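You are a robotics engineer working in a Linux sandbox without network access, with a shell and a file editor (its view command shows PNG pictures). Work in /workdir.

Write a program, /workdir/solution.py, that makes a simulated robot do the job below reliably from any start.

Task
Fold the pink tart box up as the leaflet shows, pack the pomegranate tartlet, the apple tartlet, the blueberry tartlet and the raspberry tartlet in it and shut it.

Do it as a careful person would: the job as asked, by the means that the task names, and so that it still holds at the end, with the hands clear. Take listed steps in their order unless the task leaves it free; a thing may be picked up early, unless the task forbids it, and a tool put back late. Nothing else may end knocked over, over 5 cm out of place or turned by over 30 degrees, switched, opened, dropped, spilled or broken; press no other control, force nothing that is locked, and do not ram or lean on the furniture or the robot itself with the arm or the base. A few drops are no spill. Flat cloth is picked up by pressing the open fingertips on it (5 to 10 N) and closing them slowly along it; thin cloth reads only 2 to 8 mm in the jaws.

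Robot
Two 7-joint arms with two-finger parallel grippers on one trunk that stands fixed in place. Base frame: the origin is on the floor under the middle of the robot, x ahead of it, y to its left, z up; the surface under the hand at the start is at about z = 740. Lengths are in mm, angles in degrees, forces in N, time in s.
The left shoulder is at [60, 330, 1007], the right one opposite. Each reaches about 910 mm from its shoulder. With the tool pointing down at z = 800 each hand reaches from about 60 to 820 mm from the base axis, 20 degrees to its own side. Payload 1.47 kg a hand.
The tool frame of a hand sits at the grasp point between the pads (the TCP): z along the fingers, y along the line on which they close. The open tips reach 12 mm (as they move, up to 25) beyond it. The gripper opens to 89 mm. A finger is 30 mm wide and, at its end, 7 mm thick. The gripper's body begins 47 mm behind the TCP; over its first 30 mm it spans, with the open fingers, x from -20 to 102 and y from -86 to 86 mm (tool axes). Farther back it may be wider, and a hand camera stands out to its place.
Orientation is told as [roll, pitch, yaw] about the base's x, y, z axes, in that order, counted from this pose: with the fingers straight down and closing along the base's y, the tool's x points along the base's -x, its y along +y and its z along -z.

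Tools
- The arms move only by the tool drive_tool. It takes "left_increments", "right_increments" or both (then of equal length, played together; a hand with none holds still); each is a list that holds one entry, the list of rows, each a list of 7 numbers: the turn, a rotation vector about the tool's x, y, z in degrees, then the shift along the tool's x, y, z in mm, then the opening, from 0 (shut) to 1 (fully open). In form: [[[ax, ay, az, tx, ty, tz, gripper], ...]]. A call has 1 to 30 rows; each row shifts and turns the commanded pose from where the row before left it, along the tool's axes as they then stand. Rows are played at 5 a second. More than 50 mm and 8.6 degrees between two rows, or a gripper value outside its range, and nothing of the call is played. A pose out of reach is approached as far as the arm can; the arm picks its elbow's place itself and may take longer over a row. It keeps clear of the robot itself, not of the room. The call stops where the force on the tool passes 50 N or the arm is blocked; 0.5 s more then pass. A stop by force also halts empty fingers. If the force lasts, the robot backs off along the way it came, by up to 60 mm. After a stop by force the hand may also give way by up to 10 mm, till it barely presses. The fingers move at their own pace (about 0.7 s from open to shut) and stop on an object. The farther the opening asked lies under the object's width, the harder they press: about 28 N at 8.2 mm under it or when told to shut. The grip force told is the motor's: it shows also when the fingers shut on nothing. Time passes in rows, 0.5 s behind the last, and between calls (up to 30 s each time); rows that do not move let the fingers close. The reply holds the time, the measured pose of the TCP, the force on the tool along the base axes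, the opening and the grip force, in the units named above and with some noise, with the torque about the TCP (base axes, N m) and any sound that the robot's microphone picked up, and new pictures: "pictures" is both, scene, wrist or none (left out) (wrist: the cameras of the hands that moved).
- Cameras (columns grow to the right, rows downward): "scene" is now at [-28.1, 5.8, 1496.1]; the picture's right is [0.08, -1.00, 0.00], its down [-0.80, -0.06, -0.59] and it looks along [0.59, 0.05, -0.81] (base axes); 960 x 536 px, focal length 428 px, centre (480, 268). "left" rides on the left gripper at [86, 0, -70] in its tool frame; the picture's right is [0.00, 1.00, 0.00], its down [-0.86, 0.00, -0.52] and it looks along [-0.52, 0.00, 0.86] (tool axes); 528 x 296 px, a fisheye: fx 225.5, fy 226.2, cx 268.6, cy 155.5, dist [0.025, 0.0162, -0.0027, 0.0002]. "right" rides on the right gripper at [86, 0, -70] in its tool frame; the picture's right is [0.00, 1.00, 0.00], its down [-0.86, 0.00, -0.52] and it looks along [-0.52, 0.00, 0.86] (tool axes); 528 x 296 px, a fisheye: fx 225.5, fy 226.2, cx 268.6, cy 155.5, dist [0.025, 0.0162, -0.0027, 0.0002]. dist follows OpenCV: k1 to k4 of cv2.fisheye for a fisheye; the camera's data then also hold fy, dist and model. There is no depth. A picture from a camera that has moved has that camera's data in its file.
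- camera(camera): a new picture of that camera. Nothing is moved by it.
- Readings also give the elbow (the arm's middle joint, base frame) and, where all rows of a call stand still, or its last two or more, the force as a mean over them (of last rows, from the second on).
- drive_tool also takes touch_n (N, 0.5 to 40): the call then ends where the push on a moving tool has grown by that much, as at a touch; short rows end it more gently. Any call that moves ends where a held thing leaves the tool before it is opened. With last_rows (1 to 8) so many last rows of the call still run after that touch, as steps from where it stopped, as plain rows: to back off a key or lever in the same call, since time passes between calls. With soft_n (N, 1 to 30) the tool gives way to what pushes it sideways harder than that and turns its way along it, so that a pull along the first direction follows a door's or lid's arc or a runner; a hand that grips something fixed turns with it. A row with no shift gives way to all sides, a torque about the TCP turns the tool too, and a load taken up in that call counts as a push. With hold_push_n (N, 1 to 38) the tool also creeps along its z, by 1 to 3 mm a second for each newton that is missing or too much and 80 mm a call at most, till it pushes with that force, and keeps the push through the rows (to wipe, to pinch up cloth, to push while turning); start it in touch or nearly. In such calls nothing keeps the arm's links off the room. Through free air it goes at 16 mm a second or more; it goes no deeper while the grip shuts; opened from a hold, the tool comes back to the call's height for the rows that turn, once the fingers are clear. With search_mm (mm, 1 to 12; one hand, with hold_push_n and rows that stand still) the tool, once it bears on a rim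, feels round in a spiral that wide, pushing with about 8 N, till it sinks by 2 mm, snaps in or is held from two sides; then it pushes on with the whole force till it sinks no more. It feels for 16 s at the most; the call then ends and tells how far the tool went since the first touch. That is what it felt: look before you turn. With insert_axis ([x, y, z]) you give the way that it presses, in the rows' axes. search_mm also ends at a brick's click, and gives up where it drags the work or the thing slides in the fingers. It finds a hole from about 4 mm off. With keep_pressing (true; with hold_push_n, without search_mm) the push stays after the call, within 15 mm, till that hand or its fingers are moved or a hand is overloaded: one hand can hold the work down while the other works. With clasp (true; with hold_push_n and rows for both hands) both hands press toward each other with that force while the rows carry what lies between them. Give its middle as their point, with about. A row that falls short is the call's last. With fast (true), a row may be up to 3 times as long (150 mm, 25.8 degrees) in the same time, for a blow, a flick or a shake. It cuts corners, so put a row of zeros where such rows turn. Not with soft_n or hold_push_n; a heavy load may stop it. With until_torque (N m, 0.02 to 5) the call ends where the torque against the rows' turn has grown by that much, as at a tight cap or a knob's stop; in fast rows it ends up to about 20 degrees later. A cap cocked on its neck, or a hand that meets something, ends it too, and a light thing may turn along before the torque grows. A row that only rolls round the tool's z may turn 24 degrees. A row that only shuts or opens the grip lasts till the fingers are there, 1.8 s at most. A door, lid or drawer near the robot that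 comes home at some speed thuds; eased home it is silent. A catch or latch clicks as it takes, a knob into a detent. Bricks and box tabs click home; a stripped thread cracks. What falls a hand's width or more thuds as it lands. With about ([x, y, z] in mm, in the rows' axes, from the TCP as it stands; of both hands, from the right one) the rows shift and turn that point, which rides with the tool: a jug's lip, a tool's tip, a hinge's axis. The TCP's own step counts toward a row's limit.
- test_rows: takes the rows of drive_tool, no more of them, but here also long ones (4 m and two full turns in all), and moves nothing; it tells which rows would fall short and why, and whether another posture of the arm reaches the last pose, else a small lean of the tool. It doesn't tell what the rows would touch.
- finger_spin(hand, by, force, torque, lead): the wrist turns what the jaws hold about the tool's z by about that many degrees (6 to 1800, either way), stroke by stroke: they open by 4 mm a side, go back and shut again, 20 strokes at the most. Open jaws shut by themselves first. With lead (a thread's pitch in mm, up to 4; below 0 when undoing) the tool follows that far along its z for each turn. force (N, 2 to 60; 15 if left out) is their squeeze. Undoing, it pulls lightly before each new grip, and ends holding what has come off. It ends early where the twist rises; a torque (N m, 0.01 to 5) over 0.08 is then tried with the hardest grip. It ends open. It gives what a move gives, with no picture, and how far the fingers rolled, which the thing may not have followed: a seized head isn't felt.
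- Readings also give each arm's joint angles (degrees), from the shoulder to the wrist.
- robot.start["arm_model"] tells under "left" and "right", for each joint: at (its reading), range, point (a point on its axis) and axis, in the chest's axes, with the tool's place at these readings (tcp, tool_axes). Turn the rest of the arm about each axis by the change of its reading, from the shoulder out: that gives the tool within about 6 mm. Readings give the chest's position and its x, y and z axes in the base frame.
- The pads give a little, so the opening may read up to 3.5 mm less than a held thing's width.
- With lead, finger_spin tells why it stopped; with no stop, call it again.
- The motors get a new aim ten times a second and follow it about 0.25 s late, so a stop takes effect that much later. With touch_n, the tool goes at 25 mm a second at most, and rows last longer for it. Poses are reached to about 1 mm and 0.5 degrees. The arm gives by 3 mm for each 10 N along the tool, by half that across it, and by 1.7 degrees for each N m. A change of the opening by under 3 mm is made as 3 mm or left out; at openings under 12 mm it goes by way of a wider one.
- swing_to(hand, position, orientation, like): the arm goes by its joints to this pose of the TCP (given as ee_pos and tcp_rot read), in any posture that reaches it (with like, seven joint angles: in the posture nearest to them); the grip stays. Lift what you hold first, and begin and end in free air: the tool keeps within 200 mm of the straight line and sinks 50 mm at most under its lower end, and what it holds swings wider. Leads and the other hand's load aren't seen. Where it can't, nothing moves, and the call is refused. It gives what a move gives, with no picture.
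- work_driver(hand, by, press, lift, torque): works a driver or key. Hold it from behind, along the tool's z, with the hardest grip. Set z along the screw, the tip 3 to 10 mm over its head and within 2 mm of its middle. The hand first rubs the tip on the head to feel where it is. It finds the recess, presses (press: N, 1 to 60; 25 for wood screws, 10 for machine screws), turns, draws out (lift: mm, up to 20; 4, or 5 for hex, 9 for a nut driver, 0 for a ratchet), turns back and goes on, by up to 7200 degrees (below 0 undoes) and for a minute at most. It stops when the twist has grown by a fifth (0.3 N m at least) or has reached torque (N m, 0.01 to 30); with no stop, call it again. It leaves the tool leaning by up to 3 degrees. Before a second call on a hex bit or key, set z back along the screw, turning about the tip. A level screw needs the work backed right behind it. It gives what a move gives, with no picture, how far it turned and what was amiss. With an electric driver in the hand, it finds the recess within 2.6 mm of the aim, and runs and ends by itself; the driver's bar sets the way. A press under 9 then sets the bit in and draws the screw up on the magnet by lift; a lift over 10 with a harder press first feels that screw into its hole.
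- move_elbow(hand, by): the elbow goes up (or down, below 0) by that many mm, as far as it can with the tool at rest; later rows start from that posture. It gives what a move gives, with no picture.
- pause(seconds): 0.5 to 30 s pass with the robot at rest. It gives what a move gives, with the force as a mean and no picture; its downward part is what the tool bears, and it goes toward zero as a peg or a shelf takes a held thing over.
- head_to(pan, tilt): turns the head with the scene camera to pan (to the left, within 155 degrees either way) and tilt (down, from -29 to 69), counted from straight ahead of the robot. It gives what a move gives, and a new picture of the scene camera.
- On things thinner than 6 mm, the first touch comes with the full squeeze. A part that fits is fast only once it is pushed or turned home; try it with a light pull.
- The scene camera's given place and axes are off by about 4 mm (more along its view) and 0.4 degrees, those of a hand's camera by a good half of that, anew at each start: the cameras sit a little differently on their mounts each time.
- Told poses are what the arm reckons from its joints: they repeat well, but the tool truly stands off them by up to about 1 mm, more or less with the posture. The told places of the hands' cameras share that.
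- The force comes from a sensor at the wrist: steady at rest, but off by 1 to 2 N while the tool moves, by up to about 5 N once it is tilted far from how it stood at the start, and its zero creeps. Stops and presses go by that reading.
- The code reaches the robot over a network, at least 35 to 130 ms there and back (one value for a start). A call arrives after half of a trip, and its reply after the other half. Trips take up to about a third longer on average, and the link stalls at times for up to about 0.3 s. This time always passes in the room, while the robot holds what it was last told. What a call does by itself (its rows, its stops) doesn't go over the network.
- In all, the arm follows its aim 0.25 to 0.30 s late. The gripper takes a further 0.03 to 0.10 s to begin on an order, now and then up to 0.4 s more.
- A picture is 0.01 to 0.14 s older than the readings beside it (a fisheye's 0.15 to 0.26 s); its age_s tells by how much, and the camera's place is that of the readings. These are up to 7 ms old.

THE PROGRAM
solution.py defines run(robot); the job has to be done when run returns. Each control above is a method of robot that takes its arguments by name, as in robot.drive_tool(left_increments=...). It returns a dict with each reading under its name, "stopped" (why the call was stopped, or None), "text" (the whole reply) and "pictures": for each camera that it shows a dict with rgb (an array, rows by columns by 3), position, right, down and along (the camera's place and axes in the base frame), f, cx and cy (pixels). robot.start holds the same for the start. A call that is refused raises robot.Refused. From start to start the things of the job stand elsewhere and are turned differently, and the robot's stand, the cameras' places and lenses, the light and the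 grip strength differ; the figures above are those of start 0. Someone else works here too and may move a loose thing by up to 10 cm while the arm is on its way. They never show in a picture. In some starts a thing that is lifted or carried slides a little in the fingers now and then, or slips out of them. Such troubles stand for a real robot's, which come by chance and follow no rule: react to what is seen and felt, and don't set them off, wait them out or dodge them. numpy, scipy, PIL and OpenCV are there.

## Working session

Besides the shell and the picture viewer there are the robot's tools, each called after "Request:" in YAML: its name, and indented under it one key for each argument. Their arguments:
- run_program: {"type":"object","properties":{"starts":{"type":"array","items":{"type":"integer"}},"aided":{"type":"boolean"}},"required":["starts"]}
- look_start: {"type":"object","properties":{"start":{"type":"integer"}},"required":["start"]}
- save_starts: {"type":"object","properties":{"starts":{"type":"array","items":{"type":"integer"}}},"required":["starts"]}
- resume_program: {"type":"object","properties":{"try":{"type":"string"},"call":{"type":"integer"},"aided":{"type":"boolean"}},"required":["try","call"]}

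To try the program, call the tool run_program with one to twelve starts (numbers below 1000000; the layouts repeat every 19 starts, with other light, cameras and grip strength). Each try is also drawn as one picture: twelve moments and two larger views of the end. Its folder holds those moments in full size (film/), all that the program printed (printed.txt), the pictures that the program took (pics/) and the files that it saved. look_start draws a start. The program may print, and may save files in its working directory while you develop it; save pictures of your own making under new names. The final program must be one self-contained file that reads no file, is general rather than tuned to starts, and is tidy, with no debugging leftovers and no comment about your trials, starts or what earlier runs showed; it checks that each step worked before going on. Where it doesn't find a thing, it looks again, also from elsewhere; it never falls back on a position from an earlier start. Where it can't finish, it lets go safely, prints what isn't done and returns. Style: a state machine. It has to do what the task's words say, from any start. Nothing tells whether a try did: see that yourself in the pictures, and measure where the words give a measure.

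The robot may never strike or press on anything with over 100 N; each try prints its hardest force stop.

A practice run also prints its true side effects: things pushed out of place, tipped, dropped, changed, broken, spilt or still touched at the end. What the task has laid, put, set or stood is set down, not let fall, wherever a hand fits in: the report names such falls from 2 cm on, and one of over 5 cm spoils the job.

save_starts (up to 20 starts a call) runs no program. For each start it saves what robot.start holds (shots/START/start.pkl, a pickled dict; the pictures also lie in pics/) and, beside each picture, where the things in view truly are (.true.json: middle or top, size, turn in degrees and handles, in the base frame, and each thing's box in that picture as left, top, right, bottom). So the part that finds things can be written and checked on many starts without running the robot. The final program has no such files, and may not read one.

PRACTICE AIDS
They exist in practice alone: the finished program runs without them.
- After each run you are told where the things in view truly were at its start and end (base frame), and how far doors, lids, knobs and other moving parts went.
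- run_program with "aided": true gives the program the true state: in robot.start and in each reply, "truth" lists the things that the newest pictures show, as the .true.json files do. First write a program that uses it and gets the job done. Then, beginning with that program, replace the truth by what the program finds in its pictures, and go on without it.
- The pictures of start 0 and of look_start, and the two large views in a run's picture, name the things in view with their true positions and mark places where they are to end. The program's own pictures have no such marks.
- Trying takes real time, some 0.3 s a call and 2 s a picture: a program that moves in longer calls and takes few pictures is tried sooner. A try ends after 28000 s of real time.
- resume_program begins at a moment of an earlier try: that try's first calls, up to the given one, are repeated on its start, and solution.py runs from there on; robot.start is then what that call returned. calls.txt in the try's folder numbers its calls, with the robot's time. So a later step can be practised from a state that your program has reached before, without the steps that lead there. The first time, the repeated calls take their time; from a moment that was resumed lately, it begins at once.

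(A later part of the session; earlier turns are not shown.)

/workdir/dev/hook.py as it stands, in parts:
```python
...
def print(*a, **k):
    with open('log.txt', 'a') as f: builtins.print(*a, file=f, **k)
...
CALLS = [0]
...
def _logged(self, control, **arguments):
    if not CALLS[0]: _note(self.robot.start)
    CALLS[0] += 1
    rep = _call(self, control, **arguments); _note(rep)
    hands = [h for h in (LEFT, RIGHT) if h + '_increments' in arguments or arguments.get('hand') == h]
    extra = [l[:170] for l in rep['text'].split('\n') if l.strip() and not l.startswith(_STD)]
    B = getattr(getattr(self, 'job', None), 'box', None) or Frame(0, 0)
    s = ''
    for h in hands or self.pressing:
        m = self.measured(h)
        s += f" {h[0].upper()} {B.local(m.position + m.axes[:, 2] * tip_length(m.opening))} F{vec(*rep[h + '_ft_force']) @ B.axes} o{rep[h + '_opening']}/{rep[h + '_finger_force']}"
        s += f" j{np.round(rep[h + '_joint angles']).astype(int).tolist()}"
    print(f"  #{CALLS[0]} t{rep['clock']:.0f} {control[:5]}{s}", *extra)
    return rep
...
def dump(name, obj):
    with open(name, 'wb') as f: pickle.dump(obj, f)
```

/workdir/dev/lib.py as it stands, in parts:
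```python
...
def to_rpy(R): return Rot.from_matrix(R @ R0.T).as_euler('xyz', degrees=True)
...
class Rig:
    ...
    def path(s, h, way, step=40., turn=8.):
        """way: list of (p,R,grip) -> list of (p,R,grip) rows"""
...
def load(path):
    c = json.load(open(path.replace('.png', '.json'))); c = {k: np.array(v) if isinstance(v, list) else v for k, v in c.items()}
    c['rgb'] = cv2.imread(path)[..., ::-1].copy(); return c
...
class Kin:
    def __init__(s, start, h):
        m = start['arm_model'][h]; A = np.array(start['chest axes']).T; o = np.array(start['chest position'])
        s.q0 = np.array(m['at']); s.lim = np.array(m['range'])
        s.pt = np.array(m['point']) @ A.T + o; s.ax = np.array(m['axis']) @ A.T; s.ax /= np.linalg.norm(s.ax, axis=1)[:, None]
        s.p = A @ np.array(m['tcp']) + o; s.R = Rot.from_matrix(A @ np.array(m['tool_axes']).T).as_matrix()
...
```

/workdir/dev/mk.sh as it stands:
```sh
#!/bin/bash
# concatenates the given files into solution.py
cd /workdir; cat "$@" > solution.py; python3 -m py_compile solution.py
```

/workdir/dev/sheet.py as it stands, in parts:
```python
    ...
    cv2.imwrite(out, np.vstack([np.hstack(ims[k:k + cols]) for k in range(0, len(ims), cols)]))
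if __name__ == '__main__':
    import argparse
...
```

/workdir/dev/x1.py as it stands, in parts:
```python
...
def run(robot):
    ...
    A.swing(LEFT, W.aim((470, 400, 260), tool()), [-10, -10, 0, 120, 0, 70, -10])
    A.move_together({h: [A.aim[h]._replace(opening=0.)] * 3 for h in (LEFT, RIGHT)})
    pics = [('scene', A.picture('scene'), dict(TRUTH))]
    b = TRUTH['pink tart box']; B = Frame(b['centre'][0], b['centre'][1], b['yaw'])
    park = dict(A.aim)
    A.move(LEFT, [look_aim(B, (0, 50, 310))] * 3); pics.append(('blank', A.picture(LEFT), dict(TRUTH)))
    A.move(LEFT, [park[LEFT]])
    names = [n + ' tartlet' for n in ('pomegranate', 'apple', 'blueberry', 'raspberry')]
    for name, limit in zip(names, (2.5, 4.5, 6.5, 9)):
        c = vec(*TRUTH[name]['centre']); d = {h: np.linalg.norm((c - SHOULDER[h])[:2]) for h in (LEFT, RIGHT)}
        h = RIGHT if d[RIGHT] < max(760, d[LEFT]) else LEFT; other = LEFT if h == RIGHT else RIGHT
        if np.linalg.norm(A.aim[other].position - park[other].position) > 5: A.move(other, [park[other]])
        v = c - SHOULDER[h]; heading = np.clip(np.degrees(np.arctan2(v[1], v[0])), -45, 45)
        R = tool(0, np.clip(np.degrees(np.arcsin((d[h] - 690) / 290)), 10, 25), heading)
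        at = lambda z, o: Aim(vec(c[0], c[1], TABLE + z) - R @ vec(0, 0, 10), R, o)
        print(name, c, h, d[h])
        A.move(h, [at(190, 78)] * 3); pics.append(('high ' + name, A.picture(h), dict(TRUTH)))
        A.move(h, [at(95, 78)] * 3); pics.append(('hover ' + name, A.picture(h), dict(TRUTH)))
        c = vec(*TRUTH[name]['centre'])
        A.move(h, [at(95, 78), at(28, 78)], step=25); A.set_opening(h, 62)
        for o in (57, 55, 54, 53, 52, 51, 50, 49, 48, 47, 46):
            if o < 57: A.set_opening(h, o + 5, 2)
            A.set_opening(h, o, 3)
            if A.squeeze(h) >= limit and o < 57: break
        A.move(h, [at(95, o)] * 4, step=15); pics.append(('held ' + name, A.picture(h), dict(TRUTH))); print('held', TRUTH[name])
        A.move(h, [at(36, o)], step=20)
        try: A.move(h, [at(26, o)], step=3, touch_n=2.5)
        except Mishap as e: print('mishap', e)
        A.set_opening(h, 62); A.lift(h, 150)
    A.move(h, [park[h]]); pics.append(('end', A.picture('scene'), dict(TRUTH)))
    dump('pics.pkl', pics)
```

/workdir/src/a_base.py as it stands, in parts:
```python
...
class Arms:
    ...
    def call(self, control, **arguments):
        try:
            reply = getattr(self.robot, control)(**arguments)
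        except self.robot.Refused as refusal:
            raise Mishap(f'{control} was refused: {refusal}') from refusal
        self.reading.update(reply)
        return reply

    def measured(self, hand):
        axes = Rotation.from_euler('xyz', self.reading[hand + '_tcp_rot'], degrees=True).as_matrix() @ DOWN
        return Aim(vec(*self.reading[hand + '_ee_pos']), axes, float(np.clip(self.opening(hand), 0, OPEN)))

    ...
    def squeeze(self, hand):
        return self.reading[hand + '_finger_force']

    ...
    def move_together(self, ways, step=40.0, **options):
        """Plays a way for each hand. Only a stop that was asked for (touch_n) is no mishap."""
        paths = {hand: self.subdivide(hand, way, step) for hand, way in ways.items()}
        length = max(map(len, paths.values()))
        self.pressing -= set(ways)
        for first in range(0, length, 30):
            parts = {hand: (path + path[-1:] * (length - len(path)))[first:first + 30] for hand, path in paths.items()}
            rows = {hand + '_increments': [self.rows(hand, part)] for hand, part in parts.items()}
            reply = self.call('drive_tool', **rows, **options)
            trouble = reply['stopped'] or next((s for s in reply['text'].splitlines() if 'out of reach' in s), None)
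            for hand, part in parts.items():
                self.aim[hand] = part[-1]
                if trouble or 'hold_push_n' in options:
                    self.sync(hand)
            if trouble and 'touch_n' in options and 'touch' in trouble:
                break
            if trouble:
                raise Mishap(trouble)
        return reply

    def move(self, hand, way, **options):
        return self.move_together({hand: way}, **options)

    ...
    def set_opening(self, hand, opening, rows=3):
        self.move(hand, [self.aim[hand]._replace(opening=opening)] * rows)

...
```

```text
truly, parts that move: pink tart box lid flap turns from 90 (shut) to 0 (open) degrees: 0 at the start, 0 to 0 on the way, 0 at the end; pink tart box right lid wing turns from 90 (shut) to 0 (open) degrees: 0 at the start, 0 to 0 on the way, 0 at the end; pink tart box lid turns from 90 (shut) to 0 (open) degrees: 0 at the start, 0 to 0 on the way, 0 at the end; pink tart box front wall turns from 90 (shut) to 0 (open) degrees: -0 at the start, -0 to -0 on the way, -0 at the end; pink tart box wall top turns from 90 (shut) to 0 (open) degrees: -0 at the start, -0 to -0 on the way, -0 at the end; pink tart box inner wall turns from 90 (shut) to 0 (open) degrees: -0 at the start, -0 to -0 on the way, -0 at the end; pink tart box right front ear turns from 90 (shut) to 0 (open) degrees: -0 at the start, -0 to -0 on the way, -0 at the end; pink tart box left lid wing turns from 90 (shut) to 0 (open) degrees: 0 at the start, 0 to 0 on the way, 0 at the end
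Traceback (most recent call last):
  File "solution.py", line 241, in run
    pics = [('scene', A.picture('scene'), dict(TRUTH))]
                      ~~~~~~~~~^^^^^^^^^
  File "solution.py", line 195, in picture
    return self.call('camera', camera=camera)['pictures'][camera]
           ~~~~~~~~~^^^^^^^^^^^^^^^^^^^^^^^^^
  File "solution.py", line 215, in _logged
    rep = _call(self, control, **arguments); _note(rep)
                                             ~~~~~^^^^^
  File "solution.py", line 209, in _note
    for x in (t['things'] if isinstance(t, dict) else t): TRUTH[x['name']] = dict(x, at=rep['clock'])
                                                                                        ~~~^^^^^^^^^
KeyError: 'clock'

start 113: the program crashed; ended at 9 s after 4 calls; force stops 0; side effects: none; picture: runs/026_start113/film.png
truly, at the start (base frame, mm): pink tart box middle [391.0, -182.0, 741.0], turned 17.0 degrees; pomegranate tartlet middle [597.0, 235.0, 761.0], turned -89.0 degrees; pink tart box inside top [390.0, -180.0, 743.0], turned 17.0 degrees; apple tartlet middle [597.0, 143.0, 761.0], turned -49.0 degrees; blueberry tartlet middle [598.0, 51.0, 761.0], turned -9.0 degrees; raspberry tartlet middle [599.0, -41.0, 761.0], turned 31.0 degrees; lolly stick middle [470.0, 310.0, 795.0], turned -90.0 degrees; pink tart box right side middle [498.0, -150.0, 741.0], turned to 0.0 degrees (shut 90.0, open 0.0); lolly stick middle [520.0, 310.0, 795.0], turned -90.0 degrees; pink tart box back wall middle [357.0, -69.0, 741.0], turned to -0.0 degrees (shut 90.0, open 0.0); lolly stick middle [470.0, 355.0, 795.0], turned -90.0 degrees; pink tart box right back ear middle [465.0, -38.0, 741.0], turned to 0.0 degrees (shut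 90.0, open 0.0); pink tart box front wall middle [424.0, -294.0, 741.0], turned to -0.0 degrees (shut 90.0, open 0.0); pink tart box right front ear middle [532.0, -263.0, 741.0], turned to -0.0 degrees (shut 90.0, open 0.0); lolly stick middle [520.0, 355.0, 795.0], turned -90.0 degrees; pink tart box right lid wing middle [422.0, 70.0, 741.0], turned to 0.0 degrees (shut 90.0, open 0.0)
truly, at the end (base frame, mm): pink tart box middle [391.0, -182.0, 741.0], turned 17.0 degrees; pomegranate tartlet middle [597.0, 235.0, 761.0], turned -89.0 degrees; pink tart box inside top [390.0, -180.0, 743.0], turned 17.0 degrees; apple tartlet middle [597.0, 143.0, 761.0], turned -49.0 degrees; blueberry tartlet middle [598.0, 51.0, 761.0], turned -9.0 degrees; raspberry tartlet middle [599.0, -41.0, 761.0], turned 31.0 degrees; lolly stick middle [470.0, 355.0, 795.0], turned -90.0 degrees; lolly stick middle [520.0, 355.0, 795.0], turned -90.0 degrees; lolly stick middle [470.0, 310.0, 795.0], turned -90.0 degrees; stand post middle [470.0, 400.0, 793.0], turned -90.0 degrees; lolly stick middle [520.0, 310.0, 795.0], turned -90.0 degrees; stand post middle [520.0, 400.0, 793.0], turned -90.0 degrees; drying block middle [495.0, 355.0, 753.0], turned -90.0 degrees; blue mould lid middle [388.0, 400.0, 750.0], turned -90.0 degrees; yellow mould lid middle [388.0, 322.0, 750.0], turned -90.0 degrees; pink tart box inner wall middle [441.0, -349.0, 741.0], turned to 0.0 degrees (shut 90.0, open 0.0)
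truly, parts that move: pink tart box right side turns from 90 (shut) to 0 (open) degrees: 0 at the start, 0 to 0 on the way, 0 at the end; pink tart box back wall turns from 90 (shut) to 0 (open) degrees: -0 at the start, -0 to -0 on the way, -0 at the end; pink tart box right back ear turns from 90 (shut) to 0 (open) degrees: 0 at the start, 0 to 0 on the way, 0 at the end; pink tart box front wall turns from 90 (shut) to 0 (open) degrees: -0 at the start, -0 to -0 on the way, -0 at the end; pink tart box right front ear turns from 90 (shut) to 0 (open) degrees: -0 at the start, -0 to -0 on the way, -0 at the end; pink tart box right lid wing turns from 90 (shut) to 0 (open) degrees: 0 at the start, 0 to 0 on the way, 0 at the end; pink tart box inner wall turns from 90 (shut) to 0 (open) degrees: 0 at the start, 0 to 0 on the way, 0 at the end; pink tart box wall top turns from 90 (shut) to 0 (open) degrees: -0 at the start, -0 to -0 on the way, -0 at the end
Traceback (most recent call last):
  File "solution.py", line 241, in run
    pics = [('scene', A.picture('scene'), dict(TRUTH))]
                      ~~~~~~~~~^^^^^^^^^
  File "solution.py", line 195, in picture
    return self.call('camera', camera=camera)['pictures'][camera]
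           ~~~~~~~~~^^^^^^^^^^^^^^^^^^^^^^^^^
  File "solution.py", line 215, in _logged
    rep = _call(self, control, **arguments); _note(rep)
                                             ~~~~~^^^^^
  File "solution.py", line 209, in _note
    for x in (t['things'] if isinstance(t, dict) else t): TRUTH[x['name']] = dict(x, at=rep['clock'])
                                                                                        ~~~^^^^^^^^^
KeyError: 'clock'
```

```bash
cd /workdir
python3 - <<'E'
s=open('/workdir/dev/hook.py').read()
s=s.replace("dict(x, at=rep['clock'])","dict(x, at=CALLS[0])")
s=s.replace("    for h in hands or self.pressing:\n","    rep_, rep = rep, self.reading\n    for h in hands or self.pressing:\n").replace("""*extra)
    return rep""","""*extra)
    return rep_""").replace("rep['text'].split('\\n') if l.strip()","rep.get('text', '').split('\\n') if control != 'camera' and l.strip()")
open('/workdir/dev/hook.py','w').write(s)
E
cat > dev/mock.py <<'E'
"""Kinematic stand-in for the robot: catches Python errors and checks reach. usage: mock.py layout"""
import sys, os, pickle, json, runpy, numpy as np
sys.path.insert(0, '/workdir/dev'); import lib
from scipy.spatial.transform import Rotation as Rot
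class Robot:
    class Refused(Exception): pass
    def __init__(s, layout):
        s.start = pickle.load(open(f'/workdir/shots/{layout}/start.pkl', 'rb')); T = {}
        for c in ('scene', 'left', 'right'):
            for t in json.load(open(f'/workdir/shots/{layout}/pics/000_{c}.true.json'))['things']: T[t['name']] = t
        s.start['truth'] = list(T.values()); s.t = 0.; s.n = 0
        s.K = {h: lib.Kin(s.start, h) for h in ('left', 'right')}
        s.q = {h: np.array(s.start[h + '_joint angles']) for h in s.K}; s.o = {h: 88.9 for h in s.K}
        s.P = {h: (np.array(s.start[h + '_ee_pos']), lib.rpy(*s.start[h + '_tcp_rot'])) for h in s.K}; s.tag = ''; s.ext = {}; s.ik = True
    def reply(s):
        r = {k: v for k, v in s.start.items() if k not in ('pictures', 'truth', 'arm_model')}; r.update(clock=s.t, text='', pictures={}, stopped=None); s.n += 1
        for h in s.K: r.update({h + '_ee_pos': s.P[h][0].tolist(), h + '_tcp_rot': lib.to_rpy(s.P[h][1]).tolist(), h + '_opening': s.o[h], h + '_joint angles': s.q[h].tolist(), h + '_finger_force': 3.})
        return r
    def solve(s, h, seed=None):
        if not s.ik: return
        s.q[h], e = s.K[h].ik(*s.P[h], s.q[h] if seed is None else seed, n=20 if seed is None else 80)
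        q = s.q[h]; w = s.K[h].fk(q)[2][5]; d = np.linalg.norm(w - s.K[h].pt[1])
        x = s.ext.setdefault((s.tag, h), [0, 0, 0, 0]); x[:] = max(x[0], e), max(x[1], d), max(x[2], q[3]), max(x[3], abs(q[6]))
    def drive_tool(s, left_increments=None, right_increments=None, pictures=None, **kw):
        n = set()
        for h, rows in (('left', left_increments), ('right', right_increments)):
            if rows is None: continue
            json.dumps(rows); json.dumps(kw); n.add(len(rows[0])); assert 1 <= len(rows[0]) <= 30
            for k, r in enumerate(rows[0]):
                assert np.linalg.norm(r[:3]) <= 8.6 and np.linalg.norm(r[3:6]) <= 50 and 0 <= r[6] <= 1, r
                p, R = s.P[h]; s.P[h] = p + R @ np.array(r[3:6]), R @ Rot.from_rotvec(np.radians(r[:3])).as_matrix(); s.o[h] = r[6] * 88.9
                if np.abs(r[:6]).max() > 1e-6 and (k % 2 or k == len(rows[0]) - 1): s.solve(h)
        assert len(n) == 1; s.t += .2 * n.pop() + .6
        return s.reply()
    def swing_to(s, hand, position, orientation, like):
        json.dumps([position, orientation, like]); s.P[hand] = np.array(position), lib.rpy(*orientation); s.solve(hand, like); s.t += 4; return s.reply()
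    def pause(s, seconds): assert .5 <= seconds <= 30; s.t += seconds; return s.reply()
    def head_to(s, pan, tilt): json.dumps([pan, tilt]); return dict(s.reply(), pictures={'scene': s.start['pictures']['scene']})
    def camera(s, camera):
        c = dict(s.start['pictures'][camera])
        if camera != 'scene':
            p, R = s.P[camera]; A = R @ lib.CAM_AXES; c.update(position=p + R @ lib.CAM_POS, right=A[:, 0], down=A[:, 1], along=A[:, 2])
        return dict(pictures={camera: c}, text='', stopped=None, truth=s.start['truth'])
if __name__ == '__main__':
    os.makedirs('/tmp/mock', exist_ok=True); os.chdir('/tmp/mock'); open('log.txt', 'w')
    r = Robot(int(sys.argv[1])); runpy.run_path('/workdir/solution.py')['run'](r); print('ok', r.t, r.n, {k: np.round(v, 2).tolist() for k, v in r.ext.items()})
E
dev/mk.sh src/a_base.py dev/hook.py dev/x1.py; python3 dev/mock.py 10; python3 dev/mock.py 4; head -8 /tmp/mock/log.txt; cat runs/026_start95/log.txt; python3 -c "
import pickle; s=pickle.load(open('shots/0/start.pkl','rb')); print({k:(type(v).__name__) for k,v in s['pictures']['left'].items()})"
```

```text
ok 151.2 109 {('', 'right'): [0.0, 638.76, 118.11, 16.33], ('', 'left'): [0.0, 639.53, 130.04, 72.06]}
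ok 149.6 109 {('', 'right'): [0.0, 613.86, 118.3, 16.27], ('', 'left'): [0.0, 577.68, 143.61, 33.29]}
  #1 t4 swing R [ 470.  -450.   272.2] F[0. 0. 0.] o88.9/3.0 j[-16, -10, 0, 118, 0, 72, -16]
  #2 t8 swing L [470.  400.  272.2] F[0. 0. 0.] o88.9/3.0 j[-10, -12, 0, 120, 0, 72, -10]
  #3 t9 drive L [470. 400. 260.] F[0. 0. 0.] o0.0/3.0 j[-10, -12, 0, 120, 0, 72, -10] R [ 470. -450.  260.] F[0. 0. 0.] o0.0/3.0 j[-16, -10, 0, 118, 0, 72, -16]
  #4 t9 camer
  #5 t12 drive L [393.6  87.1 194.8] F[0. 0. 0.] o0.0/3.0 j[9, -25, 26, 144, 3, 47, 33]
  #6 t12 camer
  #7 t14 drive L [470. 400. 260.] F[0. 0. 0.] o0.0/3.0 j[-10, -12, 0, 120, 0, 72, -10]
pomegranate tartlet [692.   3. 761.] right 714.3619530742101
  #1 t3 swing R [ 470.4 -450.1  271.8] F[-0.5 -0.2 -0.3] o88.8/0.0 j[-16, -10, 0, 118, 0, 72, -16]
  #2 t7 swing L [470.1 399.6 272.3] F[ 0.3 -0.5  0. ] o88.8/0.0 j[-9, -12, 0, 120, 0, 72, -10]
  #3 t9 drive L [470.2 399.9 260.1] F[ 0.  -0.4  0. ] o0.0/18.8 j[-9, -12, 0, 120, 0, 72, -10] R [ 470.3 -450.   259.9] F[-0.4 -0.1 -0.4] o0.0/23.3 j[-16, -10, 0, 118, 0, 72, -16]
{'position': 'ndarray', 'right': 'ndarray', 'down': 'ndarray', 'along': 'ndarray', 'f': 'float', 'cx': 'float', 'cy': 'float', 'fy': 'float', 'dist': 'ndarray', 'model': 'str', 'age_s': 'float', 'rgb': 'ndarray'}
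```

```bash
cd /workdir; python3 dev/mock.py 5; python3 dev/mock.py 12
```

```text
ok 146.4 108 {('', 'right'): [0.0, 622.5, 123.04, 16.3], ('', 'left'): [0.0, 430.43, 158.78, 28.7]}
ok 146.60000000000002 108 {('', 'right'): [0.0, 538.52, 122.98, 16.27], ('', 'left'): [0.0, 430.3, 139.87, 75.74]}
```

Request:
run_program:
  starts: [100,105,107,99]
  aided: true

```text
start 100: the program crashed; ended at 42 s after 26 calls; force stops 0; side effects: tart pomegranate is still touched; picture: runs/027_start100/film.png
truly, at the start (base frame, mm): pink tart box middle [338.0, 87.0, 741.0], turned 3.0 degrees; pomegranate tartlet middle [570.0, 182.0, 761.0], turned -90.0 degrees; pink tart box inside top [338.0, 89.0, 743.0], turned 3.0 degrees; apple tartlet middle [570.0, 90.0, 761.0], turned -50.0 degrees; blueberry tartlet middle [569.0, -2.0, 761.0], turned -10.0 degrees; raspberry tartlet middle [568.0, -94.0, 761.0], turned 30.0 degrees; pink tart box right front ear middle [455.0, -25.0, 741.0], turned to -0.0 degrees (shut 90.0, open 0.0); pink tart box inner wall middle [346.0, -87.0, 741.0], turned to 0.0 degrees (shut 90.0, open 0.0); pink tart box wall top middle [345.0, -59.0, 741.0], turned to -0.0 degrees (shut 90.0, open 0.0); pink tart box right back ear middle [444.0, 209.0, 741.0], turned to 0.0 degrees (shut 90.0, open 0.0); pink tart box front wall middle [343.0, -30.0, 741.0], turned to -0.0 degrees (shut 90.0, open 0.0); pink tart box back wall middle [333.0, 205.0, 741.0], turned to -0.0 degrees (shut 90.0, open 0.0); pink tart box right lid wing middle [429.0, 324.0, 741.0], turned to 0.0 degrees (shut 90.0, open 0.0); tart board middle [569.0, 44.0, 744.0], turned -90.0 degrees; pink tart box lid middle [327.0, 316.0, 741.0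], turned to 0.0 degrees (shut 90.0, open 0.0); pink tart box right side middle [450.0, 93.0, 741.0], turned to 0.0 degrees (shut 90.0, open 0.0)
truly, at the end (base frame, mm): pink tart box middle [338.0, 87.0, 741.0], turned 3.0 degrees; pomegranate tartlet middle [572.0, 183.0, 761.0], turned -91.0 degrees; pink tart box inside top [338.0, 89.0, 743.0], turned 3.0 degrees; apple tartlet middle [570.0, 90.0, 761.0], turned -50.0 degrees; blueberry tartlet middle [569.0, -2.0, 761.0], turned -10.0 degrees; raspberry tartlet middle [568.0, -94.0, 761.0], turned 30.0 degrees; pink tart box right back ear middle [444.0, 209.0, 741.0], turned to 0.0 degrees (shut 90.0, open 0.0); tart board middle [569.0, 44.0, 744.0], turned -90.0 degrees; pink tart box right side middle [450.0, 93.0, 741.0], turned to 0.0 degrees (shut 90.0, open 0.0); leaflet middle [738.0, 126.0, 873.0], turned -92.0 degrees; pink tart box right lid wing middle [429.0, 324.0, 741.0], turned to 0.0 degrees (shut 90.0, open 0.0); pink tart box right front ear middle [455.0, -25.0, 741.0], turned to -0.0 degrees (shut 90.0, open 0.0); pink tart box back wall middle [333.0, 205.0, 741.0], turned to -0.0 degrees (shut 90.0, open 0.0); lolly stick middle [470.0, 510.0, 795.0], turned -90.0 degrees; lolly stick middle [520.0, 510.0, 795.0], turned -90.0 degrees; lolly stick middle [470.0, 555.0, 795.0], turned -90.0 degrees
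truly, parts that move: pink tart box right front ear turns from 90 (shut) to 0 (open) degrees: -0 at the start, -0 to -0 on the way, -0 at the end; pink tart box inner wall turns from 90 (shut) to 0 (open) degrees: 0 at the start, 0 to 0 on the way, 0 at the end; pink tart box wall top turns from 90 (shut) to 0 (open) degrees: -0 at the start, -0 to -0 on the way, -0 at the end; pink tart box right back ear turns from 90 (shut) to 0 (open) degrees: 0 at the start, 0 to 0 on the way, 0 at the end; pink tart box front wall turns from 90 (shut) to 0 (open) degrees: -0 at the start, -0 to -0 on the way, -0 at the end; pink tart box back wall turns from 90 (shut) to 0 (open) degrees: -0 at the start, -0 to -0 on the way, -0 at the end; pink tart box right lid wing turns from 90 (shut) to 0 (open) degrees: 0 at the start, 0 to 0 on the way, 0 at the end; pink tart box lid turns from 90 (shut) to 0 (open) degrees: 0 at the start, 0 to 0 on the way, 0 at the end
Traceback (most recent call last):
  File "solution.py", line 262, in run
    A.set_opening(h, o, 3)
    ~~~~~~~~~~~~~^^^^^^^^^
  File "solution.py", line 189, in set_opening
    self.move(hand, [self.aim[hand]._replace(opening=opening)] * rows)
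    ~~~~~~~~~^^^^^^^^^^^^^^^^^^^^^^^^^^^^^^^^^^^^^^^^^^^^^^^^^^^^^^^^^
  File "solution.py", line 161, in move
    return self.move_together({hand: way}, **options)
           ~~~~~~~~~~~~~~~~~~^^^^^^^^^^^^^^^^^^^^^^^^
  File "solution.py", line 157, in move_together
    raise Mishap(trouble)
<run_path>.Mishap: stopped in row 3 (right hand): the held thing left the tool; the commanded pose is now the measured one

start 105: the program crashed; ended at 41 s after 28 calls; force stops 0; side effects: tart pomegranate is still touched; picture: runs/027_start105/film.png
truly, at the start (base frame, mm): pink tart box middle [529.0, -48.0, 741.0], turned 20.0 degrees; pomegranate tartlet middle [737.0, 210.0, 761.0], turned -86.0 degrees; pink tart box inside top [529.0, -47.0, 743.0], turned 20.0 degrees; apple tartlet middle [744.0, 118.0, 761.0], turned -46.0 degrees; blueberry tartlet middle [750.0, 26.0, 761.0], turned -6.0 degrees; raspberry tartlet middle [756.0, -66.0, 761.0], turned 34.0 degrees; pink tart box lid middle [451.0, 167.0, 741.0], turned to 0.0 degrees (shut 90.0, open 0.0); pink tart box right lid wing middle [546.0, 205.0, 741.0], turned to 0.0 degrees (shut 90.0, open 0.0); pink tart box lid flap middle [415.0, 268.0, 741.0], turned to 0.0 degrees (shut 90.0, open 0.0); pink tart box left lid wing middle [354.0, 136.0, 741.0], turned to 0.0 degrees (shut 90.0, open 0.0); pink tart box back wall middle [489.0, 62.0, 741.0], turned to -0.0 degrees (shut 90.0, open 0.0); pink tart box right back ear middle [595.0, 100.0, 741.0], turned to 0.0 degrees (shut 90.0, open 0.0); pink tart box left back ear middle [384.0, 24.0, 741.0], turned to 0.0 degrees (shut 90.0, open 0.0); pink tart box left side middle [424.0, -86.0, 741.0], turned to 0.0 degrees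 (shut 90.0, open 0.0); lolly stick middle [620.0, 460.0, 795.0], turned -90.0 degrees; pink tart box left front ear middle [464.0, -197.0, 741.0], turned to -0.0 degrees (shut 90.0, open 0.0)
truly, at the end (base frame, mm): pink tart box middle [529.0, -48.0, 741.0], turned 20.0 degrees; pomegranate tartlet middle [738.0, 210.0, 762.0], turned -86.0 degrees; pink tart box inside top [529.0, -47.0, 743.0], turned 20.0 degrees; apple tartlet middle [744.0, 118.0, 761.0], turned -46.0 degrees; blueberry tartlet middle [750.0, 26.0, 761.0], turned -6.0 degrees; raspberry tartlet middle [756.0, -66.0, 761.0], turned 34.0 degrees; tart board middle [747.0, 72.0, 744.0], turned -86.0 degrees; pink tart box right back ear middle [595.0, 100.0, 741.0], turned to 0.0 degrees (shut 90.0, open 0.0); pink tart box right lid wing middle [546.0, 205.0, 741.0], turned to 0.0 degrees (shut 90.0, open 0.0); leaflet middle [915.0, 92.0, 873.0], turned -90.0 degrees; pink tart box right side middle [635.0, -10.0, 741.0], turned to 0.0 degrees (shut 90.0, open 0.0); lolly stick middle [670.0, 460.0, 795.0], turned -90.0 degrees; lolly stick middle [620.0, 460.0, 795.0], turned -90.0 degrees; pink tart box lid middle [451.0, 167.0, 741.0], turned to 0.0 degrees (shut 90.0, open 0.0); pink tart box back wall middle [489.0, 62.0, 741.0], turned to -0.0 degrees (shut 90.0, open 0.0); lolly stick middle [670.0, 505.0, 795.0], turned -90.0 degrees
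truly, parts that move: pink tart box lid turns from 90 (shut) to 0 (open) degrees: 0 at the start, 0 to 0 on the way, 0 at the end; pink tart box right lid wing turns from 90 (shut) to 0 (open) degrees: 0 at the start, 0 to 0 on the way, 0 at the end; pink tart box lid flap turns from 90 (shut) to 0 (open) degrees: 0 at the start, 0 to 0 on the way, 0 at the end; pink tart box left lid wing turns from 90 (shut) to 0 (open) degrees: 0 at the start, 0 to 0 on the way, 0 at the end; pink tart box back wall turns from 90 (shut) to 0 (open) degrees: -0 at the start, -0 to -0 on the way, -0 at the end; pink tart box right back ear turns from 90 (shut) to 0 (open) degrees: 0 at the start, 0 to 0 on the way, 0 at the end; pink tart box left back ear turns from 90 (shut) to 0 (open) degrees: 0 at the start, 0 to 0 on the way, 0 at the end; pink tart box left side turns from 90 (shut) to 0 (open) degrees: 0 at the start, 0 to 0 on the way, 0 at the end
Traceback (most recent call last):
  File "solution.py", line 262, in run
    A.set_opening(h, o, 3)
    ~~~~~~~~~~~~~^^^^^^^^^
  File "solution.py", line 189, in set_opening
    self.move(hand, [self.aim[hand]._replace(opening=opening)] * rows)
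    ~~~~~~~~~^^^^^^^^^^^^^^^^^^^^^^^^^^^^^^^^^^^^^^^^^^^^^^^^^^^^^^^^^
  File "solution.py", line 161, in move
    return self.move_together({hand: way}, **options)
           ~~~~~~~~~~~~~~~~~~^^^^^^^^^^^^^^^^^^^^^^^^
  File "solution.py", line 157, in move_together
    raise Mishap(trouble)
<run_path>.Mishap: stopped in row 3 (left hand): the held thing left the tool; the commanded pose is now the measured one

start 107: the program crashed; ended at 91 s after 65 calls; force stops 0; side effects: tart apple is still touched; picture: runs/027_start107/film.png
truly, at the start (base frame, mm): pink tart box middle [363.0, -140.0, 741.0], turned 0.0 degrees; pomegranate tartlet middle [599.0, 0.0, 761.0], turned -91.0 degrees; pink tart box inside top [363.0, -138.0, 743.0], turned 0.0 degrees; apple tartlet middle [598.0, -92.0, 761.0], turned -51.0 degrees; blueberry tartlet middle [596.0, -184.0, 761.0], turned -11.0 degrees; raspberry tartlet middle [595.0, -276.0, 761.0], turned 29.0 degrees; pink tart box right front ear middle [476.0, -257.0, 741.0], turned to -0.0 degrees (shut 90.0, open 0.0); pink tart box inner wall middle [364.0, -315.0, 741.0], turned to 0.0 degrees (shut 90.0, open 0.0); pink tart box wall top middle [364.0, -286.0, 741.0], turned to -0.0 degrees (shut 90.0, open 0.0); pink tart box right back ear middle [475.0, -23.0, 741.0], turned to 0.0 degrees (shut 90.0, open 0.0); pink tart box front wall middle [364.0, -257.0, 741.0], turned to -0.0 degrees (shut 90.0, open 0.0); pink tart box right lid wing middle [465.0, 93.0, 741.0], turned to 0.0 degrees (shut 90.0, open 0.0); pink tart box back wall middle [363.0, -23.0, 741.0], turned to -0.0 degrees (shut 90.0, open 0.0); pink tart box lid middle [363.0, 89.0, 741.0], turned to 0.0 degrees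 (shut 90.0, open 0.0); pink tart box right side middle [476.0, -140.0, 741.0], turned to 0.0 degrees (shut 90.0, open 0.0); pink tart box lid flap middle [363.0, 197.0, 741.0], turned to 0.0 degrees (shut 90.0, open 0.0)
truly, at the end (base frame, mm): pink tart box middle [363.0, -140.0, 741.0], turned 0.0 degrees; pomegranate tartlet middle [600.0, 2.0, 761.0], turned -92.0 degrees; pink tart box inside top [363.0, -138.0, 743.0], turned 0.0 degrees; apple tartlet middle [598.0, -91.0, 762.0], turned -51.0 degrees; blueberry tartlet middle [596.0, -184.0, 761.0], turned -11.0 degrees; raspberry tartlet middle [595.0, -276.0, 761.0], turned 29.0 degrees; tart board middle [597.0, -138.0, 744.0], turned -91.0 degrees; pink tart box right side middle [476.0, -140.0, 741.0], turned to 0.0 degrees (shut 90.0, open 0.0); pink tart box right back ear middle [475.0, -23.0, 741.0], turned to 0.0 degrees (shut 90.0, open 0.0); leaflet middle [770.0, -97.0, 873.0], turned -90.0 degrees; pink tart box right front ear middle [476.0, -257.0, 741.0], turned to -0.0 degrees (shut 90.0, open 0.0); lolly stick middle [470.0, 355.0, 795.0], turned -90.0 degrees; lolly stick middle [520.0, 355.0, 795.0], turned -90.0 degrees; pink tart box right lid wing middle [465.0, 93.0, 741.0], turned to 0.0 degrees (shut 90.0, open 0.0); stand post middle [470.0, 400.0, 793.0], turned -90.0 degrees; lolly stick middle [470.0, 310.0, 795.0], turned -90.0 degrees
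truly, parts that move: pink tart box right front ear turns from 90 (shut) to 0 (open) degrees: -0 at the start, -0 to -0 on the way, -0 at the end; pink tart box inner wall turns from 90 (shut) to 0 (open) degrees: 0 at the start, 0 to 0 on the way, 0 at the end; pink tart box wall top turns from 90 (shut) to 0 (open) degrees: -0 at the start, -0 to -0 on the way, -0 at the end; pink tart box right back ear turns from 90 (shut) to 0 (open) degrees: 0 at the start, 0 to 0 on the way, 0 at the end; pink tart box front wall turns from 90 (shut) to 0 (open) degrees: -0 at the start, -0 to -0 on the way, -0 at the end; pink tart box right lid wing turns from 90 (shut) to 0 (open) degrees: 0 at the start, 0 to 0 on the way, 0 at the end; pink tart box back wall turns from 90 (shut) to 0 (open) degrees: -0 at the start, -0 to -0 on the way, -0 at the end; pink tart box lid turns from 90 (shut) to 0 (open) degrees: 0 at the start, 0 to 0 on the way, 0 at the end
Traceback (most recent call last):
  File "solution.py", line 262, in run
    A.set_opening(h, o, 3)
    ~~~~~~~~~~~~~^^^^^^^^^
  File "solution.py", line 189, in set_opening
    self.move(hand, [self.aim[hand]._replace(opening=opening)] * rows)
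    ~~~~~~~~~^^^^^^^^^^^^^^^^^^^^^^^^^^^^^^^^^^^^^^^^^^^^^^^^^^^^^^^^^
  File "solution.py", line 161, in move
    return self.move_together({hand: way}, **options)
           ~~~~~~~~~~~~~~~~~~^^^^^^^^^^^^^^^^^^^^^^^^
  File "solution.py", line 157, in move_together
    raise Mishap(trouble)
<run_path>.Mishap: stopped in row 3 (right hand): the held thing left the tool; the commanded pose is now the measured one

start 99: the program crashed; ended at 38 s after 24 calls; force stops 0; side effects: tart pomegranate is still touched; picture: runs/027_start99/film.png
truly, at the start (base frame, mm): pink tart box middle [450.0, 39.0, 741.0], turned 2.0 degrees; pomegranate tartlet middle [692.0, 4.0, 761.0], turned 91.0 degrees; pink tart box inside top [450.0, 41.0, 743.0], turned 2.0 degrees; apple tartlet middle [691.0, 96.0, 761.0], turned 131.0 degrees; blueberry tartlet middle [689.0, 188.0, 761.0], turned 171.0 degrees; raspberry tartlet middle [688.0, 280.0, 761.0], turned -149.0 degrees; pink tart box front wall middle [455.0, -78.0, 741.0], turned to -0.0 degrees (shut 90.0, open 0.0); pink tart box wall top middle [456.0, -107.0, 741.0], turned to -0.0 degrees (shut 90.0, open 0.0); pink tart box inner wall middle [457.0, -135.0, 741.0], turned to 0.0 degrees (shut 90.0, open 0.0); pink tart box left front ear middle [343.0, -83.0, 741.0], turned to -0.0 degrees (shut 90.0, open 0.0); pink tart box right front ear middle [567.0, -74.0, 741.0], turned to -0.0 degrees (shut 90.0, open 0.0); pink tart box left side middle [338.0, 35.0, 741.0], turned to 0.0 degrees (shut 90.0, open 0.0); pink tart box right side middle [562.0, 43.0, 741.0], turned to 0.0 degrees (shut 90.0, open 0.0); pink tart box lid middle [442.0, 268.0, 741.0], turned to 0.0 degrees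 (shut 90.0, open 0.0); pink tart box lid flap middle [437.0, 376.0, 741.0], turned to 0.0 degrees (shut 90.0, open 0.0); lolly stick middle [570.0, 460.0, 795.0], turned -90.0 degrees
truly, at the end (base frame, mm): pink tart box middle [450.0, 39.0, 741.0], turned 2.0 degrees; pomegranate tartlet middle [692.0, 4.0, 761.0], turned 91.0 degrees; pink tart box inside top [450.0, 41.0, 743.0], turned 2.0 degrees; apple tartlet middle [691.0, 96.0, 761.0], turned 131.0 degrees; blueberry tartlet middle [689.0, 188.0, 761.0], turned 171.0 degrees; raspberry tartlet middle [688.0, 280.0, 761.0], turned -149.0 degrees; pink tart box right side middle [562.0, 43.0, 741.0], turned to 0.0 degrees (shut 90.0, open 0.0); tart board middle [690.0, 142.0, 744.0], turned 91.0 degrees; pink tart box right front ear middle [567.0, -74.0, 741.0], turned to -0.0 degrees (shut 90.0, open 0.0); leaflet middle [852.0, 100.0, 873.0], turned -91.0 degrees; pink tart box right back ear middle [558.0, 160.0, 741.0], turned to 0.0 degrees (shut 90.0, open 0.0); lolly stick middle [570.0, 460.0, 795.0], turned -90.0 degrees; pink tart box front wall middle [455.0, -78.0, 741.0], turned to -0.0 degrees (shut 90.0, open 0.0); lolly stick middle [570.0, 505.0, 795.0], turned -90.0 degrees; pink tart box wall top middle [456.0, -107.0, 741.0], turned to -0.0 degrees (shut 90.0, open 0.0); lolly stick middle [620.0, 460.0, 795.0], turned -90.0 degrees
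truly, parts that move: pink tart box front wall turns from 90 (shut) to 0 (open) degrees: -0 at the start, -0 to -0 on the way, -0 at the end; pink tart box wall top turns from 90 (shut) to 0 (open) degrees: -0 at the start, -0 to -0 on the way, -0 at the end; pink tart box inner wall turns from 90 (shut) to 0 (open) degrees: 0 at the start, 0 to 0 on the way, 0 at the end; pink tart box left front ear turns from 90 (shut) to 0 (open) degrees: -0 at the start, -0 to -0 on the way, -0 at the end; pink tart box right front ear turns from 90 (shut) to 0 (open) degrees: -0 at the start, -0 to -0 on the way, -0 at the end; pink tart box left side turns from 90 (shut) to 0 (open) degrees: 0 at the start, 0 to 0 on the way, 0 at the end; pink tart box right side turns from 90 (shut) to 0 (open) degrees: 0 at the start, 0 to 0 on the way, 0 at the end; pink tart box lid turns from 90 (shut) to 0 (open) degrees: 0 at the start, 0 to 0 on the way, 0 at the end
Traceback (most recent call last):
  File "solution.py", line 262, in run
    A.set_opening(h, o, 3)
    ~~~~~~~~~~~~~^^^^^^^^^
  File "solution.py", line 189, in set_opening
    self.move(hand, [self.aim[hand]._replace(opening=opening)] * rows)
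    ~~~~~~~~~^^^^^^^^^^^^^^^^^^^^^^^^^^^^^^^^^^^^^^^^^^^^^^^^^^^^^^^^^
  File "solution.py", line 161, in move
    return self.move_together({hand: way}, **options)
           ~~~~~~~~~~~~~~~~~~^^^^^^^^^^^^^^^^^^^^^^^^
  File "solution.py", line 157, in move_together
    raise Mishap(trouble)
<run_path>.Mishap: stopped in row 3 (right hand): the held thing left the tool; the commanded pose is now the measured one
```

```bash
cd /workdir; for s in 100 105 99; do echo $s; tail -9 runs/027_start$s/log.txt | sed 's/ j\[[^]]*\]//' | cut -c1-120; done; echo; sed -n '12,70p' runs/027_start107/log.txt | sed 's/ j\[[^]]*\]//' | cut -c1-150 | awk 'NR>8'| grep -v 'o[56].*/0.0$'; python3 dev/sheet.py right -r 027_start107 -s=1:5 -c 2 -w 700
```

```text
100
  #18 t31 drive R [569.8 182.4  13.9] F[ 0.1 -0.5  0.2] o54.0/0.0
  #19 t32 drive R [569.7 182.3  14.6] F[ 0.1 -0.4  0.3] o58.0/0.1
  #20 t34 drive R [569.8 182.4  13.9] F[ 0.2 -0.3  0.3] o53.2/0.3
  #21 t35 drive R [569.7 182.3  14.4] F[ 0.2 -0.3  0.2] o56.8/0.0
  #22 t36 drive R [569.8 182.4  13.8] F[ 0.1 -0.3  0.6] o52.4/0.5
  #23 t37 drive R [569.7 182.4  14.3] F[ 0.2 -0.4  0.2] o56.0/0.1
  #24 t39 drive R [569.8 182.6  14. ] F[-0.1 -0.7  1.1] o50.4/1.5
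  #25 t40 drive R [570.9 182.4  14.3] F[ 0.4 -0.2  0.2] o55.2/0.1
  #26 t42 drive R [570.8 182.8  13.3] F[ 0.1 -0.4  0.8] o46.4/13.9 stopped in row 3 (right hand): the held thing left th
105
  #20 t31 drive L [739.7 209.8  15.8] F[ 0.  -0.2 -0.2] o52.8/0.2
  #21 t32 drive L [739.6 210.   16.5] F[-0.5  0.  -0.2] o56.7/0.0
  #22 t33 drive L [739.7 209.9  15.8] F[-0.2 -0.1 -0.1] o52.1/0.3
  #23 t34 drive L [739.6 210.   16.5] F[-0.3 -0.2 -0.1] o56.0/0.0
  #24 t36 drive L [739.8 209.9  15.8] F[-0.3  0.3  0.1] o51.1/1.0
  #25 t37 drive L [739.5 210.   16.4] F[-0.2 -0.2 -0.4] o55.3/0.1
  #26 t38 drive L [739.7 210.   15.9] F[-0.3 -0.1  0.4] o50.4/1.1
  #27 t39 drive L [739.4 210.2  16.1] F[-0.2 -0.1 -0.3] o54.2/0.0
  #28 t41 drive L [739.4 210.1  14.9] F[-0.2 -0.6 -0.4] o49.7/1.1 stopped in row 3 (left hand): the held thing left the 
99
  #16 t27 drive R [692.4   4.2  14.3] F[-0.4  0.   0.1] o55.2/0.0
  #17 t28 drive R [692.2   4.2  15. ] F[-0.4 -0.1  0.2] o59.2/0.0
  #18 t30 drive R [692.3   4.2  14.1] F[-0.4  0.3  0.3] o54.0/0.1
  #19 t31 drive R [692.2   4.2  14.8] F[-0.3  0.1  0.3] o58.0/0.1
  #20 t32 drive R [692.4   4.2  13.9] F[-0.3  0.1  0.1] o53.2/0.4
  #21 t33 drive R [692.2   4.2  14.7] F[-0.2 -0.1  0.3] o57.2/0.1
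  #22 t35 drive R [692.4   4.2  13.9] F[-0.6 -0.1  0.3] o52.4/0.3
  #23 t36 drive R [692.3   4.2  14.6] F[-0.4  0.   0.3] o56.4/0.1
  #24 t38 drive R [692.6   4.3  13.2] F[ 0.2  0.3 -0.5] o51.6/0.1 stopped in row 3 (right hand): the held thing left the

  #19 t32 drive R [598.9   1.6  17.8] F[ 0.1 -0.2 -0.1] o57.6/0.1
  #20 t34 drive R [599.2   1.7  16.9] F[ 0.  -0.2  0.1] o52.6/0.2
  #21 t35 drive R [599.    1.6  17.6] F[-0.1 -0.1  0.1] o56.5/0.1
  #22 t36 drive R [599.1   1.7  16.8] F[-0.1 -0.1  0.3] o51.8/0.2
  #24 t39 drive R [599.1   1.6  16.9] F[ 0.  -0.2  0.5] o51.1/0.8
  #26 t41 drive R [599.    1.8  15.9] F[ 0.1 -0.1  0.3] o50.8/0.7
  #28 t45 drive R [599.1   1.8  16.3] F[-0.2 -0.2  0.4] o49.7/1.4
  #29 t46 drive R [599.    1.7  16.9] F[-0.2  0.   0.1] o53.6/0.1
  #30 t48 drive R [599.1   1.7  15.8] F[-0.2 -0.1  0.3] o48.2/0.9
  #32 t50 drive R [599.2   1.8  16.4] F[-0.3 -0.1  1.9] o47.5/2.3
  #33 t51 drive R [599.    1.8  15.6] F[-0.1 -0.1 -0.1] o51.1/0.7
  #34 t52 drive R [599.2   1.8  16. ] F[-0.2 -0.4  1.3] o46.8/2.3
  #35 t55 drive R [599.4   1.5  82.4] F[ 0.1  0.  -0.3] o46.8/2.7
  #36 t55 camer
held {'name': 'pomegranate tartlet', 'centre': [600.0, 2.0, 828.0], 'size': [54.0, 54.0, 27.0], 'yaw': -92.0, 'tilt': 0, 'foot_top_z': [815.0, 842.0],
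  #37 t56 drive R [599.2   2.5  24.1] F[ 0.2  0.3 -0.2] o46.8/2.5
  #38 t58 drive R [599.2   2.   15.4] F[-0.1 -0.3  0.3] o46.8/2.8 stopped in row 4 (right hand): the force on the tool changed by as much as was asked
mishap stopped in row 4 (right hand): the force on the tool changed by as much as was asked; the commanded pose now lies on the row's line, as far alo
  #40 t61 drive R [599.    2.  168.5] F[-0.1 -0.3  0. ] o62.3/0.1
apple tartlet [598. -92. 761.] right 588.2924442826034
  #41 t62 drive R [598.7 -91.1 184.3] F[0.1 0.2 0.2] o78.5/0.0
  #42 t62 camer
  #43 t64 drive R [598.4 -91.9  88.7] F[ 0.  -0.3  0. ] o78.5/0.1
  #44 t64 camer
  #45 t66 drive R [598.1 -90.9  22. ] F[-0.1 -0.1  0.3] o78.5/0.1
  #48 t69 drive R [598.9 -91.   17.2] F[-0.1 -0.3  0.1] o60.5/0.1
  #49 t71 drive R [599.1 -90.9  16.2] F[-0.1 -0.2  0.2] o55.1/0.1
  #51 t73 drive R [599.1 -90.9  16.1] F[-0.1 -0.1  0.2] o54.4/0.1
  #52 t74 drive R [599.  -90.9  16.8] F[-0.1 -0.2  0.2] o58.3/0.1
  #55 t78 drive R [599.1 -90.8  15.9] F[-0.3  0.   0.2] o52.9/1.2
  #57 t80 drive R [599.3 -90.8  15.7] F[-0.2 -0.2  0.4] o51.1/1.1
  #59 t83 drive R [599.3 -90.9  15.8] F[-0.1  0.   0.6] o50.4/1.2
  #61 t86 drive R [599.2 -90.9  15. ] F[-0.2 -0.1  0.4] o49.7/1.4
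  #62 t87 drive R [599.1 -90.9  15.5] F[-0.2 -0.1  0. ] o53.3/0.1
  #63 t88 drive R [599.2 -90.9  15.6] F[-0.3 -0.1  0.8] o49.3/1.3
  #64 t89 drive R [599.  -90.9  15.7] F[-0.2  0.   0. ] o51.8/0.2
  #65 t91 drive R [599.1 -91.1  15. ] F[-0.1 -0.1  0.3] o49.7/4.6 stopped in row 3 (right hand): the held thing left the tool; the commanded pose is n
runs/027_start107 ['011_right', '014_right', '045_right', '052_right']
```

View /workdir/v/a.png

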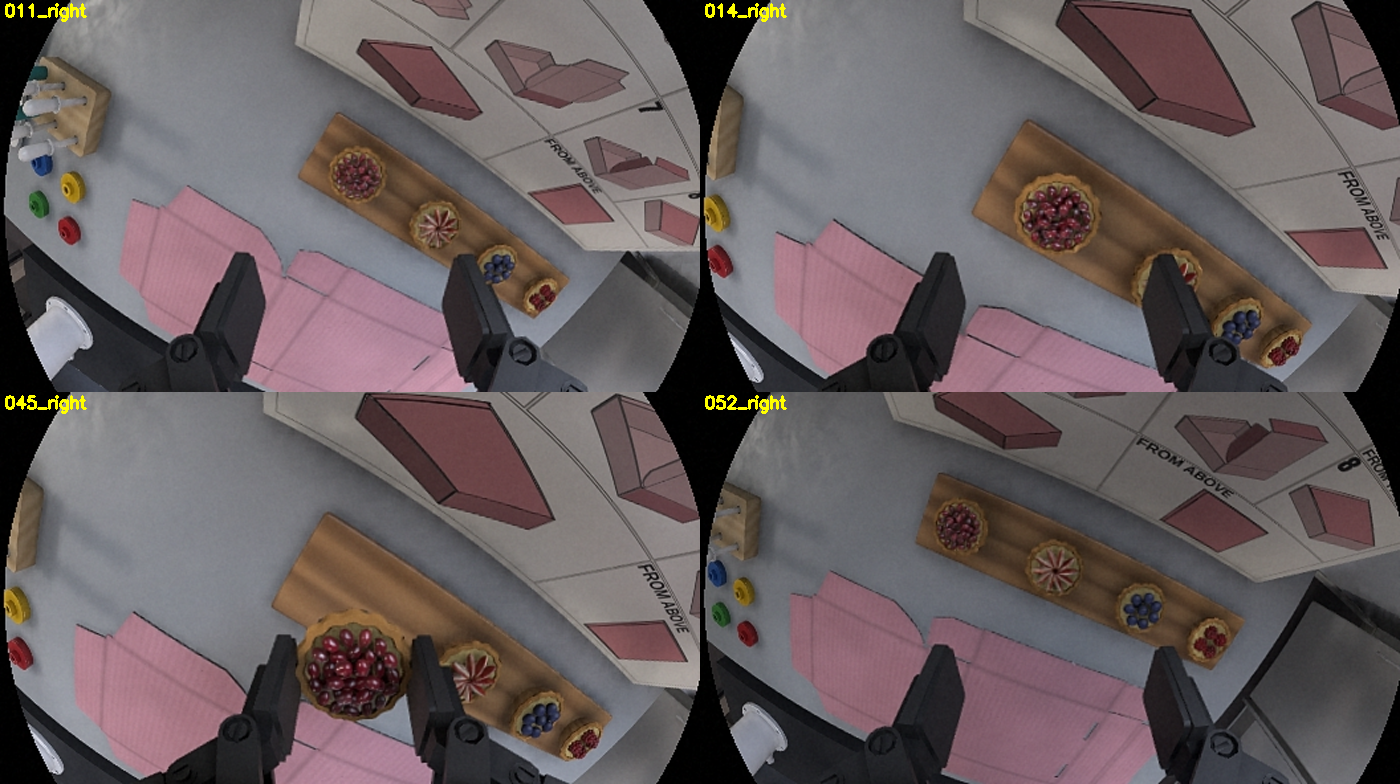

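```bash
cd /workdir
python3 - <<'E'
s=open('/workdir/src/a_base.py').read()
s=s.replace("if trouble and 'touch_n' in options and 'touch' in trouble:","if trouble and 'as was asked' in trouble:")
open('/workdir/src/a_base.py','w').write(s)
s=open('/workdir/dev/x1.py').read()
a=s.index("        for o in (57, 55"); b=s.index("        A.move(h, [at(95, o)] * 4")
s=s[:a]+"""        for o in np.arange(54, 25, -3.5):
            try: A.set_opening(h, o, 2)
            except Mishap as e: pass
            if A.squeeze(h) >= limit: break
"""+s[b:]
s=s.replace("(2.5, 4.5, 6.5, 9)","(2, 3.5, 5.5, 8.5)").replace("        A.move(h, [at(95, o)] * 4, step=15); pics","        dump('pics.pkl', pics); A.move(h, [at(95, o)] * 4, step=15); pics")
open('/workdir/dev/x1.py','w').write(s)
E
dev/mk.sh src/a_base.py dev/hook.py dev/x1.py; python3 dev/mock.py 5
```

```text
ok 101.40000000000002 70 {('', 'right'): [0.0, 622.5, 123.04, 16.3], ('', 'left'): [0.0, 430.43, 158.78, 28.7]}
```

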